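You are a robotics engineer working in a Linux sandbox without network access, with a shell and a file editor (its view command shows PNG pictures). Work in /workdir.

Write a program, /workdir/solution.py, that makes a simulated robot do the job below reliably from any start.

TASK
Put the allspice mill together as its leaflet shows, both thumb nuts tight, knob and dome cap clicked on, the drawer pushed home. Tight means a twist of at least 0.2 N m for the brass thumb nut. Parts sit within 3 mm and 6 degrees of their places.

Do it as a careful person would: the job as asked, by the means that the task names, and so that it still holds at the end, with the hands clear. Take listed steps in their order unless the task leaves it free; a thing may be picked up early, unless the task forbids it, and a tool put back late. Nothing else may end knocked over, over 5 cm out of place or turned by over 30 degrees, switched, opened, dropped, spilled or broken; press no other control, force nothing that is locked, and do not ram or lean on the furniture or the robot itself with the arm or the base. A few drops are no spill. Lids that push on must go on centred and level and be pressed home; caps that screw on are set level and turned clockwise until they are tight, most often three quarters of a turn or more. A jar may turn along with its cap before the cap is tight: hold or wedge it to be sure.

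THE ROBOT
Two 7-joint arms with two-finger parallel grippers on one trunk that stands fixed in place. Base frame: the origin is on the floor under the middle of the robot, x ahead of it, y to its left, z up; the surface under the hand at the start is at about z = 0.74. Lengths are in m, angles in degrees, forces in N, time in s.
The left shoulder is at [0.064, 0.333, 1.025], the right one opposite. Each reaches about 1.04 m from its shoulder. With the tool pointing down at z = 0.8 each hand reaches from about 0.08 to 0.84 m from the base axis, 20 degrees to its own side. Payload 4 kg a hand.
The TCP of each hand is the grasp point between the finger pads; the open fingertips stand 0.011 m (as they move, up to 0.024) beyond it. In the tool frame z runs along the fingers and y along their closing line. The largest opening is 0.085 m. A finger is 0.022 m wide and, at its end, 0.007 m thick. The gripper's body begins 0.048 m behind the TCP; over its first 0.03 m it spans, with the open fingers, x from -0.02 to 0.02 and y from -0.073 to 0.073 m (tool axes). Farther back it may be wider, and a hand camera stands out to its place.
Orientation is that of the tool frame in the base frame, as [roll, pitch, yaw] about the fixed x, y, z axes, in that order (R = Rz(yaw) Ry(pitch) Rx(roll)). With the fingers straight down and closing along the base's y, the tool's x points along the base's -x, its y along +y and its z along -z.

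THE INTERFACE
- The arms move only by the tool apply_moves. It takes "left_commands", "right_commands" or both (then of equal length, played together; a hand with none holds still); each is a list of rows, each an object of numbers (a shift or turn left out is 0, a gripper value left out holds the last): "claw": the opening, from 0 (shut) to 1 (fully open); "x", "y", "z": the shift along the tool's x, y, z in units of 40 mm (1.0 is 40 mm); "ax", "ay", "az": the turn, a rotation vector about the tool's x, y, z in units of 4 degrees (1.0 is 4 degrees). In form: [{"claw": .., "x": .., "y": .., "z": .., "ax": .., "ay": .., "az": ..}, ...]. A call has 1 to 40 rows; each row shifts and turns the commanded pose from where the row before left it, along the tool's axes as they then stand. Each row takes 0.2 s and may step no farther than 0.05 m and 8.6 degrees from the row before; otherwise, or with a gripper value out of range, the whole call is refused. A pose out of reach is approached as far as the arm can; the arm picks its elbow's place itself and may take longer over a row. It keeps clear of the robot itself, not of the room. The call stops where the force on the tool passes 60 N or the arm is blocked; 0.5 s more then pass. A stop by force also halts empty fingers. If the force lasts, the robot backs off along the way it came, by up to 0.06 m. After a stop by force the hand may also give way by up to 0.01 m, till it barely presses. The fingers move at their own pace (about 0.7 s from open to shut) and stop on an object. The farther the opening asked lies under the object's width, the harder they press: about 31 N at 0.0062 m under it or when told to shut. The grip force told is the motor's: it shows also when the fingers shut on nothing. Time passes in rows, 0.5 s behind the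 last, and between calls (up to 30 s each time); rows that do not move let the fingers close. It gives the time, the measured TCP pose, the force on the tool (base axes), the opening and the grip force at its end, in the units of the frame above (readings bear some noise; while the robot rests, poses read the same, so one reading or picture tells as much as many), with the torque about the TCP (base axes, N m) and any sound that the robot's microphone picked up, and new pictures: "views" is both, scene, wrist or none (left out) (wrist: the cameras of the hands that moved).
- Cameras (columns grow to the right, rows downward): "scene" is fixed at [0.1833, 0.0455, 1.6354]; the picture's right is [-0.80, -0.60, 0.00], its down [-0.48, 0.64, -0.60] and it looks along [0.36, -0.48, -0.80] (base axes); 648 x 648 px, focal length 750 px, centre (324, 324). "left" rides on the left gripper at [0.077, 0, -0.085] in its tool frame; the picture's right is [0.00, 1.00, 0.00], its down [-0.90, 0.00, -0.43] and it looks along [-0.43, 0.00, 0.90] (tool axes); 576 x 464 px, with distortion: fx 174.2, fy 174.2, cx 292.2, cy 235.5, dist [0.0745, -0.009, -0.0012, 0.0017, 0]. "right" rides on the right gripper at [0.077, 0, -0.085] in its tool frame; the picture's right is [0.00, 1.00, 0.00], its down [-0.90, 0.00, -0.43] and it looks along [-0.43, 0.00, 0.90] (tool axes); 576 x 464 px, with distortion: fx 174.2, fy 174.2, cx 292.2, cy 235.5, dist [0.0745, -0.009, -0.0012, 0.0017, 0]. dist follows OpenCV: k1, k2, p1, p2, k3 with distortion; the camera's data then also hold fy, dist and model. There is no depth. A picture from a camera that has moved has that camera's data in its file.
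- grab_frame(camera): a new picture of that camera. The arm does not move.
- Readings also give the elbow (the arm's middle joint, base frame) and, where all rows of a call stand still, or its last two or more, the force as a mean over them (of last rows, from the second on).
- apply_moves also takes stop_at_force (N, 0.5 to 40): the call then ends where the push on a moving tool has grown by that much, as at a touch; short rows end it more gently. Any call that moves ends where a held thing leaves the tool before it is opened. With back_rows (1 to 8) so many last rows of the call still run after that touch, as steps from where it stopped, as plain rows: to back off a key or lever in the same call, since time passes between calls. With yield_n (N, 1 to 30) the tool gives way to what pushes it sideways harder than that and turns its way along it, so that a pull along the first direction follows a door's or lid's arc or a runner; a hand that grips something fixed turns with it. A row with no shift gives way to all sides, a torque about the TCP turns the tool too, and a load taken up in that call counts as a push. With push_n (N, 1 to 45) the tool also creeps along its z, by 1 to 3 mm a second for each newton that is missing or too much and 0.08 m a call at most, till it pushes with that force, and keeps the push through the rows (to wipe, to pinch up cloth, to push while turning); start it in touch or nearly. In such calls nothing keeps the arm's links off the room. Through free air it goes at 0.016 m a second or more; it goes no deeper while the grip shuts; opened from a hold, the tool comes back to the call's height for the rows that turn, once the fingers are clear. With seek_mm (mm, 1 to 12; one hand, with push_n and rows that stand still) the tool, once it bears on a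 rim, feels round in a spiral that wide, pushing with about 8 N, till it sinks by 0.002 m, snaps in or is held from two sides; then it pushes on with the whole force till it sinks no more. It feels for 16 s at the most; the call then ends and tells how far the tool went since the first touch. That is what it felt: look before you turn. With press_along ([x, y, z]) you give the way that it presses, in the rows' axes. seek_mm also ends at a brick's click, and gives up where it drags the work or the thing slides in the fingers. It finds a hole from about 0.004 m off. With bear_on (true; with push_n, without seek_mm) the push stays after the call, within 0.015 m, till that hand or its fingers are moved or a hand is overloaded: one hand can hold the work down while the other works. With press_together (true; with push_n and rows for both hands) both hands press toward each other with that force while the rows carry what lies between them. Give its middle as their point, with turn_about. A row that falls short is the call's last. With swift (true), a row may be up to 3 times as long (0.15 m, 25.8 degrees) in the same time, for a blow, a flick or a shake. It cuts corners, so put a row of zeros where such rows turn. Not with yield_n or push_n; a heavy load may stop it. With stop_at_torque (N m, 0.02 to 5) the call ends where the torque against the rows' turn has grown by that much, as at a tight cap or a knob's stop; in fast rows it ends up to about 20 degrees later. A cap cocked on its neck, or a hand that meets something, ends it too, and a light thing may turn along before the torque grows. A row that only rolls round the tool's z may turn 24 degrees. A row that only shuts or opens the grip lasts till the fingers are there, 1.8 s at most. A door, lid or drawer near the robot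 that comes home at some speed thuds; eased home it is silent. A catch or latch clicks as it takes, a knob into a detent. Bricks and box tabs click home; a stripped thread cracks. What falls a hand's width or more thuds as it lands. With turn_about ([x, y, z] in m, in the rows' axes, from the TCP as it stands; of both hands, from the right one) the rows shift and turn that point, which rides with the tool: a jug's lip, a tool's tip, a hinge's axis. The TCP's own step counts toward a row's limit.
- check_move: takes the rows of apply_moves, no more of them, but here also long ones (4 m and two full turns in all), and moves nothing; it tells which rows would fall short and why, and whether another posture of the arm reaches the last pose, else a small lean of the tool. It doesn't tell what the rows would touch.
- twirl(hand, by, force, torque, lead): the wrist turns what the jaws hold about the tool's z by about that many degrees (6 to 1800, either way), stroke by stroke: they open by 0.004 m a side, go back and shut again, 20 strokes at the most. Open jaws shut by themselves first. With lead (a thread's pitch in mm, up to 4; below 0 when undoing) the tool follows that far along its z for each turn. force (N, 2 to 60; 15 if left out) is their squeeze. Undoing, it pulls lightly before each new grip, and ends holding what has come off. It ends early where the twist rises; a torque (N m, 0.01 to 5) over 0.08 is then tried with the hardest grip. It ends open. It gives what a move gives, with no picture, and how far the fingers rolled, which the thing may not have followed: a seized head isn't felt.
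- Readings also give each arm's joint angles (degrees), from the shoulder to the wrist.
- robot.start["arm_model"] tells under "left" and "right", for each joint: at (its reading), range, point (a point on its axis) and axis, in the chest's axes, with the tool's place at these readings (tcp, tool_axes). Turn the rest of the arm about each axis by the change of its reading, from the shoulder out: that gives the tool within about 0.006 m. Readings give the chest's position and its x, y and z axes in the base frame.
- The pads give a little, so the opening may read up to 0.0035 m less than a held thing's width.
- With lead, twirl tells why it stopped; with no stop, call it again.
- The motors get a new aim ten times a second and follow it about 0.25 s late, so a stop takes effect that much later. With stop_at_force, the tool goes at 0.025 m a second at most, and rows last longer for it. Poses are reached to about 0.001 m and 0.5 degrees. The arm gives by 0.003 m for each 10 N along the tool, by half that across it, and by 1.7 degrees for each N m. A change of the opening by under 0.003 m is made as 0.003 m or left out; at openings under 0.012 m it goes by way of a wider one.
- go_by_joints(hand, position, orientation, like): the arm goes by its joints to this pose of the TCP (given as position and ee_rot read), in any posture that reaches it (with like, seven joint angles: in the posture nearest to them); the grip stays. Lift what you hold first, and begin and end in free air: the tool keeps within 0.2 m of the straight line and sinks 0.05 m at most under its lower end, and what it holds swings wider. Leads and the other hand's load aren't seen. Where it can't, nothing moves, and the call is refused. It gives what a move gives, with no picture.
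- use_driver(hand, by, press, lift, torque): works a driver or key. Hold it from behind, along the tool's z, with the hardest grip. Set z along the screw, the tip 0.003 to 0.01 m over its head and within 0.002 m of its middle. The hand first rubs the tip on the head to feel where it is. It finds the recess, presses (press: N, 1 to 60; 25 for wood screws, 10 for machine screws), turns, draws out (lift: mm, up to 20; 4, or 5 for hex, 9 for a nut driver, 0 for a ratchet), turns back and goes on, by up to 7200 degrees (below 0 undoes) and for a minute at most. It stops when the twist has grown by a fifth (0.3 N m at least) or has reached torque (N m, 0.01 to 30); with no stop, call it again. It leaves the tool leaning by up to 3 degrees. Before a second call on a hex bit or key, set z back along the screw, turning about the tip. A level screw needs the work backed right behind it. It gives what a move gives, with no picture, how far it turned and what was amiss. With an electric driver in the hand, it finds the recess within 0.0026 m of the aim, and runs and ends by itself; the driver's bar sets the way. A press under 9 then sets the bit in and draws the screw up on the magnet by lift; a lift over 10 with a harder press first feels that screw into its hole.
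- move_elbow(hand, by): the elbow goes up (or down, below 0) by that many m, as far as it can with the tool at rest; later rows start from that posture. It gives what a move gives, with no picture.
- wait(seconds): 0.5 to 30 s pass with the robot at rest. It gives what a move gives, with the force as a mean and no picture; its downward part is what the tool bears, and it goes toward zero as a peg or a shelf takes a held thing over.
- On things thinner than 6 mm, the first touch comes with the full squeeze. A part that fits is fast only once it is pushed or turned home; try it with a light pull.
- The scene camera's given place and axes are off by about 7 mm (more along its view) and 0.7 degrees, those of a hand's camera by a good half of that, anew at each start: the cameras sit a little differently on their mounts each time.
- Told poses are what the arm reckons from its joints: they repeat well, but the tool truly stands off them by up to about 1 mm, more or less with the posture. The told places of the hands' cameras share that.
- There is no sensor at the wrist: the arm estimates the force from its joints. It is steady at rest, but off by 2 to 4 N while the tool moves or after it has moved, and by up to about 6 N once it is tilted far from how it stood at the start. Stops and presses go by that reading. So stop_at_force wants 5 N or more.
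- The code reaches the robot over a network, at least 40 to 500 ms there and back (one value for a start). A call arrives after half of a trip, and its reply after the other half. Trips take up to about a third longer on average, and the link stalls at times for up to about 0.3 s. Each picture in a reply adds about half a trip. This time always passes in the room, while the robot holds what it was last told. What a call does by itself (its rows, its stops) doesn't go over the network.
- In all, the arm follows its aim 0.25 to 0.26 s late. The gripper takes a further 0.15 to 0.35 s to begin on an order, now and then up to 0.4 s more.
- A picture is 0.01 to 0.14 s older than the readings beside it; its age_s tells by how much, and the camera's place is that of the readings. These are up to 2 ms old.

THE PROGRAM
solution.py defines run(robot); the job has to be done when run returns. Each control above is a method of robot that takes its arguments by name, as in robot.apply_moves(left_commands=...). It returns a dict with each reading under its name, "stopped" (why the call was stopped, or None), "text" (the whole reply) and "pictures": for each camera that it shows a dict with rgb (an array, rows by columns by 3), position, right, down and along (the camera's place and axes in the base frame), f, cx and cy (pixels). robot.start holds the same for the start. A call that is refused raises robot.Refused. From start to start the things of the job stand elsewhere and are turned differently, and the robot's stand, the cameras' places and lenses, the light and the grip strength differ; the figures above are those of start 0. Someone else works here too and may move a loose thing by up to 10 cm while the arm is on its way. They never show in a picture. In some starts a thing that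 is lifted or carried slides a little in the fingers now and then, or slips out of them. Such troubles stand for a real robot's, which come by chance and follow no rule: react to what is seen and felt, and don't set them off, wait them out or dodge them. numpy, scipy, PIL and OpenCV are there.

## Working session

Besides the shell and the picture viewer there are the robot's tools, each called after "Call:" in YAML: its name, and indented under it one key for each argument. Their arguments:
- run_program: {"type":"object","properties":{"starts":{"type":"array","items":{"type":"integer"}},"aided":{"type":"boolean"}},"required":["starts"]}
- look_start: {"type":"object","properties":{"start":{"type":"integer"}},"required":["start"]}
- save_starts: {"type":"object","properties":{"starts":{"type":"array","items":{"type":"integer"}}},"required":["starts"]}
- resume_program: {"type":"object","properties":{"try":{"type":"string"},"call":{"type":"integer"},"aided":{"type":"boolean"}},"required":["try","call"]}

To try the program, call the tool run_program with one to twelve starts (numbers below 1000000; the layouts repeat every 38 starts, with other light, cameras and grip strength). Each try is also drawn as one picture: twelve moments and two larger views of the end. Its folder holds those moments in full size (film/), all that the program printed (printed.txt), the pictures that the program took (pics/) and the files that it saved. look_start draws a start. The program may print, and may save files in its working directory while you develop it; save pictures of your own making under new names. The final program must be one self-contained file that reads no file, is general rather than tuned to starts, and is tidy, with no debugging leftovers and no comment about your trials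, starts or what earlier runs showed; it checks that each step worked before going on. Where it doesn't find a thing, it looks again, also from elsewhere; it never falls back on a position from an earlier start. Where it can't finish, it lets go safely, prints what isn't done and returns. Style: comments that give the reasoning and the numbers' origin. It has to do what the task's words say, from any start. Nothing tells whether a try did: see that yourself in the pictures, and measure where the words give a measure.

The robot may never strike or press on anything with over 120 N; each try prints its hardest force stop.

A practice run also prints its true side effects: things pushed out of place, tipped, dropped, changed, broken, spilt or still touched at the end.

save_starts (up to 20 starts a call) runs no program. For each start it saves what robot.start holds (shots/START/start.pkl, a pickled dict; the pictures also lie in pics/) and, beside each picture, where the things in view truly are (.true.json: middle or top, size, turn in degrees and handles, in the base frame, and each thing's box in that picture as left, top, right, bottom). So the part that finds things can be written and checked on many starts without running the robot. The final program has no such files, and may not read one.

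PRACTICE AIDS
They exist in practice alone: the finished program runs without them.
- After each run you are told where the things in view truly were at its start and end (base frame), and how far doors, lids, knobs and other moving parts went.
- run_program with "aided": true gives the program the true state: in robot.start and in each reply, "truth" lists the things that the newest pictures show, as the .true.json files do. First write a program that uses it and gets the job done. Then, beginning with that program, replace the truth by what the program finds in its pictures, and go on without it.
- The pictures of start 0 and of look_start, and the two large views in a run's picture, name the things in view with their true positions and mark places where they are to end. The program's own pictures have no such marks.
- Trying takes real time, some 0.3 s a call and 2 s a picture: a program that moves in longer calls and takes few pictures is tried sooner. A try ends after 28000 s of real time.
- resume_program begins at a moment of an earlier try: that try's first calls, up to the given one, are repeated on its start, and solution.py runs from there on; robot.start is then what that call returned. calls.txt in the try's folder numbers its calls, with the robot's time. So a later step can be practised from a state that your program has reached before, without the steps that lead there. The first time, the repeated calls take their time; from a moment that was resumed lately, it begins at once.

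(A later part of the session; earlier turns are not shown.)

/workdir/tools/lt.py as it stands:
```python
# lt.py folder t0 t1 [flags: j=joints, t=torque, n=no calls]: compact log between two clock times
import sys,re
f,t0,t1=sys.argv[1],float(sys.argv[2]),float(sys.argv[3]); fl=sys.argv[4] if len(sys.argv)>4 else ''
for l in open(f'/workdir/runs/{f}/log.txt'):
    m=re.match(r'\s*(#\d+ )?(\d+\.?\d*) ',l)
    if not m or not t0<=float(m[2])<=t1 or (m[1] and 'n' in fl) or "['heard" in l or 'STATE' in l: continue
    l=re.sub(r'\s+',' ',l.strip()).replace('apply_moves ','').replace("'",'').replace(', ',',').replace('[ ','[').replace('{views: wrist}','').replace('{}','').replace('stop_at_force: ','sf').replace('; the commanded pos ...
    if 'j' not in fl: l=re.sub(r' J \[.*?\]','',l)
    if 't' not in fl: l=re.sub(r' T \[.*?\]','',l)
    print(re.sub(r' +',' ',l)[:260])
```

```bash
cd /workdir && tail -n 40 src/j_handling.py && cat tmp/mock.py && cat tmp/dbg.py && python3 -m pyflakes solution.py 2>&1 | head
```

```text
    def fit_hold(self, views):
        """The held part's pose as it was gripped, its best pose if it slid, and how much better that one matches.

        Between flat pads it can only slide along them and turn about the line of the squeeze."""
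        part, pads = self.held, flat(z=fingertip(self.held.width) - 5)
        fingers = [(Shape(*gripper_blocks(part.width)), flat())]

        def outlines(T):
            return [Outline(view.but(tool=flat(), field=view.field), part.shape, T, fingers, held=True) for view in views]

        kept, match = fit(outlines(self.first_hold), self.first_hold, (0.5, 0.2, 0.15, 0.2, 0.5, 0), frame=pads)
        lower = moved(self.first_hold, -4 * self.hand.T[2, :3])  # it slides down rather than up
        slid = fit(outlines(lower), lower, (1, 0.2, 5, 0.2, 5, 0), (3, 0, 7, 0, 12, 0), pads)[0]
        slid, other = fit(outlines(slid), slid, (1, 0.2, 3, 0.2, 3, 0), frame=pads)
        return kept, slid, other - match

    def measure_hold(self, view):
        """See how the part sits in the hand. What lies behind it can mimic a slide, so a slide has to show twice."""
        hand = self.hand
        kept, slid, gain = self.fit_hold([view])
        if gain > 0.05:
            here = hand.T
            self.travel(moved(here, (-30, 0, 25)))
            kept, slid, gain = self.fit_hold([view, hand.view()])
            self.travel(here, look=False)
        self.hold = slid if gain > 0.07 else kept

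    def put_back(self):
        """Set the held part down where it was taken from."""
        part = self.held
        if part.rest:
            return self.lay_down(part.home @ inv(self.hold))
        turns = range(0, 360, 30) if part.name in ROUND else [0]
        home = min((part.home @ flat(yaw=yaw) for yaw in turns), key=lambda T: self.hand.strain(T @ inv(self.hold)))
        self.travel(moved(home @ inv(self.hold), HOVER * UP))
        self.measure_hold(self.hand.view())
        self.sink(home, (7,), 3, seek=3 * (part.name == 'spindle'))  # its pin has to find the stand's hole
        part.T = home
        self.let_go(part.width)
import sys,os,pickle; sys.path.insert(0,'/workdir'); os.makedirs('/tmp/mock',exist_ok=True); os.chdir('/tmp/mock')
import solution as S, numpy as np
from solution import *
L=pickle.load(open('/workdir/runs/013_start8/log.pkl','rb'))
class R:
    class Refused(Exception): pass
    def __init__(s):
        s.start=pickle.load(open('/workdir/shots/8/start.pkl','rb')); s.T=read_pose(s.start,'right'); s.w=85; s.t=0; s.j7=-150
    def rep(s):
        return dict({'right_joint angles':[0,20,0,90,0,70,s.j7]},clock=s.t,right_position=s.T[:3,3]/1000,right_ee_rot=Rotation.from_matrix(s.T[:3,:3]).as_euler('xyz',degrees=True),right_ft_force=[0,0,0],right_wrist_torque=[0,0,0],right_width=s.w/1000,stopped=None,text='heard: snap',truth=L[int(s.t)%len(L)][1].get('truth'))
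    def apply_moves(s,right_commands=(),**k):
        assert len(right_commands)<=40
        for r in right_commands:
            sh=np.array([r.get(a,0) for a in 'xyz'])*40; tu=np.array([r.get('a'+a,0) for a in 'xyz'])*4
            assert norm(sh)<=50 and (norm(tu)<=8.6 or norm(tu[:2])+norm(sh)<1e-6 and norm(tu)<=24),(sh,tu)
            s.T=s.T@pose(sh,tu); s.t+=.2; s.j7-=tu[2]
            if 'claw' in r: w=r['claw']*85; s.w=(w+9 if w else 6) if w<s.w-10 and w<60 and len(right_commands)==1 else w
        s.t+=.8
        return s.rep()
    def grab_frame(s,**k): return {}
n=[0]
def view(h):
    i=n[0]; n[0]+=1
    r=L[[0,1,2,3,4,5,6,7,9,10,11,12,13,14,15,16,16,16,16,16,17,18,19][i]][1] if i<23 else min(L,key=lambda l:apart(read_pose(l[1],'right'),h.T))[1]
    v=View(r['pictures']['right'],85,h.mount); h.biases.append(np.zeros(3))
    if i>=23: v.tool=h.T
    return v
Hand.view=view
Bench.spot=lambda *a:True
Bench.check_hold=lambda *a:None
_h=Job.measure_hold
def mh(j,v): H=j.hold; _h(j,v); j.hold=H
Job.measure_hold=mh
_b=Job.measure_box
def mb(j,v): B=j.box.T; _b(j,v); j.shift_mill(B); return 1
Job.measure_box=mb
_p=Job.measure_part
def mp(j,p,v): T=p.T; _p(j,p,v); p.T=T; return 1
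Job.measure_part=mp
S._LIMIT[0]=int(sys.argv[1])
if sys.argv[2:]: S.DROPS[8]=sys.argv[2]
S.fit_upright0=S.fit_upright
S.fit_upright=lambda o,T,r,t=0:(T,1) if r==25 else S.fit_upright0(o,T,r,t)
S.run(R())
import resource; print('maxrss MB',resource.getrusage(resource.RUSAGE_SELF).ru_maxrss/1024)


# ---- debugging aids, not part of the final program
import pickle, traceback, time as _time
np.set_printoptions(precision=2, suppress=True, linewidth=200)
_N={'walnut mill box':'box','ring burr':'burr','burr spindle':'spindle','copper hopper':'hopper','iron bridge':'bridge','brass bush':'bush','red grind ring':'ring','steel crank':'crank','catch drawer':'drawer','brass thumb nut':'nut','black dome cap':'cap','walnut crank knob':'knob'}
_LOG=open('log.txt','w'); _SHOTS=[]; _J=[None]; _TRUTH={}; _LIMIT=[1300]
class TimeUp(Exception): pass
def P(*a):
    h=_J[0].hand
    print(f"{h.reply['clock']:.0f}", *a, file=_LOG, flush=True)
def V6(T): return np.r_[T[:3,3],turn_of(T)]
class Spy:
    def __init__(s,r): s.r=r; s.start=r.start; s.Refused=r.Refused; s.n=0
    def __getattr__(s,k):
        f=getattr(s.r,k)
        def g(**kw):
            rep=f(**kw); s.n+=1
            nuts=[t for t in rep.get('truth') or [] if t['name']=='brass thumb nut']
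            _TRUTH.update({t['name']:t for t in rep.get('truth') or [] if t['name']!='brass thumb nut'})
            if len(nuts)==2: _TRUTH['nut0'],_TRUTH['nut1']=nuts
            if len(nuts)==1: _TRUTH[min(('nut0','nut1'),key=lambda q:norm(np.subtract(_TRUTH[q]['centre'],nuts[0]['centre'])) if q in _TRUTH else 0.02)]=nuts[0]
            if (rep.get('clock') or 0)>_LIMIT[0]: raise TimeUp()
            o={a:b for a,b in kw.items() if 'commands' not in a and a!='press_along'}
            rows=kw.get('right_commands') or []
            t=rep.get('text','')
            extra=' | '.join(l for l in t.split('\n') if not l.startswith(('left_','right_','clock','chest','truth')) and l.strip() and 'pics/' not in l and 'joints allow' not in l)[:400].replace('the force on the tool changed by as much as was asked; the commanded pose now lies on the rows\' line, as far along as the tool got','FORCE').replace(' (right hand)','')
            print(f"    #{s.n} {rep.get('clock')} {k} n={len(rows)} {'claw=%.0f'%(rows[0]['claw']*85) if rows and 'claw' in rows[0] else ''} {o} ->", np.array(rep.get('right_position',[0]))*1000, rep.get('right_ee_rot'), 'F',rep.get('right_mean force',rep.get('right_ft_force')),'T',rep.get('right_wrist_torque'),'w',rep.get('right_width'),rep.get('right_grasp_force'),'J',np.round(rep.get('right_joint angles',[0])).astype(int),extra, file=_LOG, flush=True)
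            if k=='twirl': print(rep['clock'],'twirl',rep.get('fingers rolled'),rep.get('strokes'),rep.get('stopped'),rep['right_position'][2],file=_LOG)
            if 'heard' in t: print(rep['clock'],[l for l in t.split('\n') if 'heard' in l],file=_LOG)
            return rep
        return g
def shot(tag,view,items):
    uvs=[]
    for shape,T,hid,held in items:
        o=Outline(view,shape,T,hid,held)
        if len(o.points): uvs.append(o.draw(T)[0])
    if not uvs: return
    size=300; a=uvs[0]; lo=a.min(0)-14; hi=a.max(0)+14; c=(lo+hi)/2; S=size/(hi-lo).max()
    M=np.array([[S,0,size/2-c[0]*S],[0,S,size/2-c[1]*S]])
    im=cv2.warpAffine(view.rgb[...,::-1].copy(),M,(size,size),flags=cv2.INTER_CUBIC); im=(255*(im/255.)**0.7).astype(np.uint8)
    for uv,col in zip(uvs,((0,255,0),(255,0,255),(255,255,0))):
        for p in uv@M[:,:2].T+M[:,2]:
            if abs(p).max()<5000: cv2.circle(im,(int(round(p[0]*4)),int(round(p[1]*4))),3,col,-1,cv2.LINE_AA,2)
    cv2.putText(im,tag,(3,14),0,0.45,(255,255,255),1,cv2.LINE_AA)
    cv2.imwrite(f'z{len(_SHOTS):03d}_{tag.split()[0]}_{tag.split()[1]}.jpg',im,[1,92]); _SHOTS.append(tag)
def pack(view): return {k:(cv2.imencode('.png',v)[1] if k=='rgb' else v) for k,v in view.__dict__.items() if k not in('field','free')}
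def unpack(d):
    v=View.__new__(View); v.__dict__.update(d); v.rgb=cv2.imdecode(v.rgb,1); return v
def keep(tag,j,view,**more):
    d=dict(tag=tag,clock=j.hand.reply['clock'],view=[pack(v) for v in view] if isinstance(view,list) else pack(view),parts=[(p.name,p.T,p in j.placed,p is j.held) for p in j.parts],hold=j.hold,truth=list(_TRUTH.values()),table=j.table,stand=j.stand,**more)
    pickle.dump(d,open('views.pkl','ab'))
def wrapm(cls,name):
    def deco(f):
        orig=getattr(cls,name); setattr(cls,name,lambda s,*a,**k:f(orig,s,*a,**k))
    return deco
def true_of(j,part):
    c=[t for t in _TRUTH.values() if _N.get(t['name'])==part.name]
    if not c: return ''
    t=min(c,key=lambda t:norm(np.array(t['centre'][:2])*1000-part.T[:2,3]))
    return f"truth {np.array(t['centre'])*1000} foot {t['foot_top_z'][0]*1000:.0f} yaw {t['yaw']} tilt {t['tilt']}"
def true_hold(j):
    part=j.held; c=[t for t in j.hand.reply.get('truth') or [] if _N.get(t['name'])==part.name]
    if not c: return ''
    T=j.hand.T@j.first_hold; mid=apply(T,(35.5*(part.name=='crank'),0,dict(spindle=58.8,crank=9.4,drawer=20).get(part.name,part.shape.height/2)))
    t=min(c,key=lambda t:norm(np.array(t['centre'])*1000-mid)); d=(np.array(t['centre'])*1000-mid)@j.hand.T[:3,:3]
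    return f"TRUE {d.round(1)} tilt {t['tilt']} (thought {lean_of(T):.0f})"+(' SLID' if norm(d)>2.2 or abs(t['tilt']-lean_of(T))>2 else '')
@wrapm(Bench,'survey')
def _(o,j):
    o(j); P('mount',V6(inv(TOLD_MOUNT)@j.hand.mount),'table %.1f'%j.table,'bias',np.median(j.hand.biases,axis=0),'cpu %.0f'%_time.process_time())
    P(len(j.parts),' '.join(f'{p.name} {p.T[0,3]:.0f},{p.T[1,3]:.0f},{yaw_of(p.T):.0f};' for p in j.parts))
    if j.surveys==1: dump(j,'bench.pkl'); pickle.dump([pack(v) for v in j.first_views],open('first.pkl','wb'))
def dump(j,fn): pickle.dump(dict(parts=[(p.name,p.T) for p in j.parts],clutter=j.clutter,table=j.table,mount=j.hand.mount,start={k:v for k,v in j.hand.robot.start.items() if k!='pictures'}),open(fn,'wb'))
def state(j):
    d={k:v for k,v in j.__dict__.items() if k not in('hand','first_views')}; ps=lambda p:p and {k:v for k,v in vars(p).items() if k not in('shape','grip','rims')}
    d.update(laid_out=[ps(p) for p in j.laid_out],box=ps(j.box),placed=[ps(p) for p in j.placed],loose=[ps(p) for p in j.loose],held=None,n=j.hand.robot.n,mount=j.hand.mount,biases=j.hand.biases[-9:])
    pickle.dump(d,open(f'state{j.hand.robot.n}.pkl','wb')); P('STATE at call',j.hand.robot.n,'placed',len(j.placed))
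@wrapm(Job,'do_step')
def _(o,j,*a):
    state(j); return o(j,*a)
@wrapm(Bench,'spot')
def _(o,j,part,view):
    keep('spot',j,view,name=part.name); T=part.T; r=o(j,part,view)
    m=recognise([view],part.name,part.T,1)[0]
    P('spot',part.name,r,'merit %.2f'%m,'moved',(part.T-T)[:2,3],'%.1f'%yaw_of(inv(T)@part.T),'tool yaw %.0f tilt %.0f'%(j.hand.yaw,j.hand.tilt),'' if r else true_of(j,part))
    shot(f'spot {part.name} {m:.2f}',view,[(part.shape,part.T,(),False)]); return r
@wrapm(Handling,'fit_hold')
def _(o,j,views):
    view=views[-1]; keep('hold',j,view,name=j.held.name,first=j.first_hold); k,s,g=o(j,views); pads=flat(z=fingertip(j.hand.width)-5)
    f=lambda H:V6(inv(pads)@H@inv(j.first_hold)@pads)[[0,2,4]].round(1)
    P('hold',j.held.name,len(views),'kept',f(k),'slid',f(s),'gain %.2f'%g,'w %.1f'%j.hand.width,'yaw %.0f tilt %.0f'%(j.hand.yaw,j.hand.tilt),true_hold(j))
    hid=[(Shape(*gripper_blocks(j.held.width)),view.tool)]
    shot(f'hold {j.held.name} {g:.2f}',view,[(j.held.shape,view.tool@H,hid,True) for H in ((k,s) if g>0.03 else (k,))]); return k,s,g
@wrapm(Job,'measure_box')
def _(o,j,view):
    B=j.box.T; m=o(j,view); P('box q %.2f'%m,(j.box.T-B)[:2,3],'%.2f'%yaw_of(inv(B)@j.box.T)); return m
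@wrapm(Job,'measure_part')
def _(o,j,part,views):
    keep('check',j,list(views),name=part.name); m=o(j,part,views); P('part',part.name,len(views),'q %.2f'%m,V6(inv(j.box.T)@part.T).round(1),true_of(j,part),'box yaw %.1f'%yaw_of(j.box.T))
    view=views[-1]; hid=[(p.shape,p.T) for p in (j.box,*j.placed) if p is not part]+([(j.held.shape,view.tool@j.hold)] if j.held else [])
    shot(f'part {part.name} {m:.2f}',view,[(part.shape,part.T,hid,False)]); return m
@wrapm(Handling,'sink')
def _(o,j,seat,*a,**k):
    n=j.hand.robot.n; r=o(j,seat,*a,**k); P('sink',j.held.name,r,'calls',j.hand.robot.n-n,'off (box frame)',((j.hand.T@j.hold-seat)[:3,3]@j.box.T[:3,:3]).round(1),'F',j.hand.force); return r
def lie(part,T): return f"mid {apply(T,part.shape.middle).round(1)} lean {lean_of(T):.0f} axis {np.degrees(np.arctan2(T[1,2],T[0,2])):.0f} yaw {yaw_of(T):.0f}"
_VIEWS=[]
@wrapm(Bench,'look_round')
def _(o,j,*a):
    _VIEWS[:]=o(j,*a); return list(_VIEWS)
@wrapm(Bench,'sweep')
def _(o,j,*a):
    v=o(j,*a)
    if j.surveys: keep('sweep',j,list(v),lost=[p.name for p in j.loose if p.lost])
    return v
_locate=locate
def locate(views,name,place,floors,reach):
    t=_time.process_time(); m,T=_locate(views,name,place,floors,reach); _LAST[:]=m,T
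    P('  locate',name,len(views),np.round(place),np.round(floors),'merit %.2f'%m,lie(Part(name,T),T),'cpu %.1f'%(_time.process_time()-t)); return m,T
_LAST=[]
@wrapm(Bench,'examine')
def _(o,j,part,T):
    r=o(j,part,T); keep('examine',j,list(_VIEWS),name=part.name,guess=T); P('examine',part.name,r,'rest',part.rest,true_of(j,Part(part.name,_LAST[1])))
    for v in _VIEWS[::2]: shot(f'exam {part.name} {_LAST[0]:.2f}',v,[(part.shape,_LAST[1],(),False)])
    return r
@wrapm(Bench,'search')
def _(o,j,part):
    try: o(j,part)
    finally: P('searched',part.name,not part.lost,true_of(j,part))
@wrapm(Handling,'plan_turn')
def _(o,j,part,*a,**k):
    t=_time.process_time(); r=o(j,part,*a,**k)
    P('plan',part.name,k,'cost %.1f'%r[0],*([] if r[1] is None else ['pick',r[2][:3,3].round(),np.round(tool_angles(r[2])),'put',r[3][:3,3].round(),np.round(tool_angles(r[3]))]),'cpu %.1f'%(_time.process_time()-t)); return r
@wrapm(Job,'square_spindle')
def _(o,j,*a):
    P('square before',true_of(j,j.fitted('spindle')),'box yaw %.1f'%yaw_of(j.box.T))
    try: o(j,*a)
    finally: j.hand.robot.grab_frame(camera='right'); P('square after',true_of(j,j.fitted('spindle')))
@wrapm(Job,'screw_down')
def _(o,j,*a):
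    j.hand.robot.grab_frame(camera='right'); P('nut before',true_of(j,j.placed[-1]))
    try: o(j,*a)
    finally: P('nut after',true_of(j,j.placed[-1]),'turned %.0f'%j.placed[-1].turned)
@wrapm(Job,'box_way')
def _(o,j,hd):
    t=_time.process_time(); w,c=o(j,hd); P('box way',hd,w and ((w[-1]-j.box.T)[:2,3],yaw_of(inv(j.box.T)@w[-1])),[p.name for p in c],'cpu %.1f'%(_time.process_time()-t)); return w,c
_ti=Trouble.__init__
def _t(s,m): P('TROUBLE',m); _ti(s,m)
Trouble.__init__=_t
def resumed(robot,folder,n):
    """A Job in the state that an earlier try had at call n."""
    b=pickle.load(open(f'/workdir/runs/{folder}/bench.pkl','rb')); spy=Spy(robot); spy.start={**b['start'],**robot.start}; spy.n=n
    j=_J[0]=Job(spy); d=pickle.load(open(f'/workdir/runs/{folder}/state{n}.pkl','rb'))
    def mk(t): p=Part(t['name'],t['T']); vars(p).update(t); return p
    j.hand.mount,j.hand.biases=d.pop('mount'),d.pop('biases'); d.pop('mill_rims'); d.pop('n'); j.__dict__.update(d)
    j.box=mk(j.box); j.laid_out=[mk(t) for t in j.laid_out]; j.placed=[mk(t) for t in j.placed]; j.loose=[mk(t) for t in j.loose]; pickle.dump(b,open('bench.pkl','wb'))
    first=pickle.load(open(f'/workdir/runs/{folder}/first.pkl','rb')); pickle.dump(first,open('first.pkl','wb')); j.first_views=[unpack(v) for v in first]
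    return j
def guarded(f):
    try: f()
    except Exception: traceback.print_exc(file=_LOG); print(traceback.format_exc()[-200:])
def full(j):
    j.prepare(); j.assemble(); P('DONE'); print('DONE',j.hand.reply['clock']); j.withdraw()
def drop(j,part,step,rng):
    """Carry the part toward its seat and open the fingers somewhere on the way."""
    send=Hand.send
    def dropping(h,rows,width=None,**k):
        Hand.send=send; T=h.T; ok=[]
        for i,r in enumerate(rows):
            T=T@pose([r[a]*40 for a in 'xyz'],[r['a'+a]*4 for a in 'xyz'])
            if i and apart(T,j.box.T)>135: ok.append(i)
        i=int(rng.choice(ok)) if ok else 1
        rows=rows[:i+3]; rows[max(i-2,0)]['claw']=min((part.width+14)/85,1); send(h,rows); P('DROP',part.name,'from',(h.T@j.hold)[:3,3]); h.grip(0); return False
    Hand.send=dropping
    try: j.aim(step)
    except Trouble: pass
def drops(j,names,rng):
    j.prepare()
    for name in names:
        number=[s.name for s in STEPS].index(name); step=STEPS[number]; t0=j.hand.reply['clock']
        try:
            if name=='spindle' and not j.placed: j.attempt(j.do_step,0)
            part=next(p for p in j.loose if p.name==name); points=j.obstacles(part)
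            def get(): j.take(part,j.seats(step),lambda tool:j.seat_cost(step,tool,points))
            def tries(f):
                for k in range(4):
                    try:
                        if j.held: j.put_back()
                        return f()
                    except Trouble as e:
                        if k==3 or isinstance(e,Astray): raise
            tries(get); drop(j,part,step,rng)
            if name=='spindle': tries(lambda:j.place(step))
            else: tries(get); j.put_back()
            P('RECOVERED',name,'%.0f s'%(j.hand.reply['clock']-t0)); print('ok',name,end='; ')
        except Trouble as e: P('FAILED',name,e); print('FAILED',name,end='; '); j.held=None; j.hand.grip(OPEN)
        except TimeUp: raise
        except Exception: traceback.print_exc(file=_LOG); print('BUG',name,end='; '); j.held=None; j.hand.grip(OPEN)
def start_of(robot):
    import os,re,glob
    m=re.search(r'start(\d+)',os.getcwd())
    if m: return int(m[1])
    for f in glob.glob('/workdir/shots/*/key.txt'):
        if open(f).read()==str(robot.start['right_position']): return int(f.split('/')[-2])
DROPS={7:'spindle nut crank cap drawer',2:'spindle nut crank cap drawer',3:'burr bush ring knob nut',4:'spindle hopper bridge knob bush',5:'crank drawer nut burr cap',6:'ring bridge hopper crank spindle'}
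def probe(j):
    left = read_pose(j.hand.robot.start, 'left')
    j.hand.robot.apply_moves(left_commands=rows_through(left, between(left, tool_pose((350, 300, 1120), 0))))
    j.survey()
    for x in (570,510):
        keep('extra',j,[j.look_from(tool_pose((x,y,990),90)) for y in (-130,-40,50,140)])
    if s0 in (5,6,7):
        j.travel(tool_pose((456,-581,890),148,35),look=False); j.travel(tool_pose((470,-579,830),118,-55),look=False)
        j.look_round(np.array([475,-596,875]),20)
        j.travel(tool_pose((430,-400,860),200,-55),look=False); j.look_round(np.array([430,-400,875]),20)
    j.withdraw()
def run(robot):
    j=_J[0]=Job(Spy(robot)); s=globals()['s0']=start_of(robot); P('start',s)
    guarded(lambda:probe(j) if MODE=='probe' else drops(j,DROPS[s].split(),np.random.default_rng(s)) if s in DROPS else full(j))
    P('end cpu %.0f'%_time.process_time()); _LOG.close()
MODE='job'
python3.13: No module named pyflakes
```

```bash
cd /workdir && ls runs | tail -15 && for s in 45 68 43 69 51 64 47 67 56; do echo == $s; python3 tools/lt.py 026_start$s 0 1300 n | grep TROUBLE | cut -c1-200; done; ls runs/026_start45 | head -30
```

```text
025_start7
025_start8
025_start9
026_start4
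026_start43
026_start45
026_start47
026_start5
026_start51
026_start56
026_start64
026_start67
026_start68
026_start69
026_start7
== 45
197 TROUBLE the nut slipped out of the fingers
720 TROUBLE the bush slipped out of the fingers
== 68
181 TROUBLE the hopper wasnt gripped
272 TROUBLE the hopper slipped out of the fingers
== 43
== 69
== 51
== 64
603 TROUBLE the knob slipped out of the fingers
== 47
566 TROUBLE the ring wasnt gripped
== 67
== 56
bench.pkl
calls.txt
film
film.png
first.pkl
log.txt
pics
printed.txt
solution.py
state203.pkl
state24.pkl
state276.pkl
state281.pkl
state34.pkl
state365.pkl
state375.pkl
state395.pkl
state410.pkl
state423.pkl
state45.pkl
state56.pkl
state70.pkl
state75.pkl
views.pkl
z000_spot_burr.jpg
z001_hold_burr.jpg
z002_part_burr.jpg
z003_spot_spindle.jpg
z004_hold_spindle.jpg
z005_part_spindle.jpg
```

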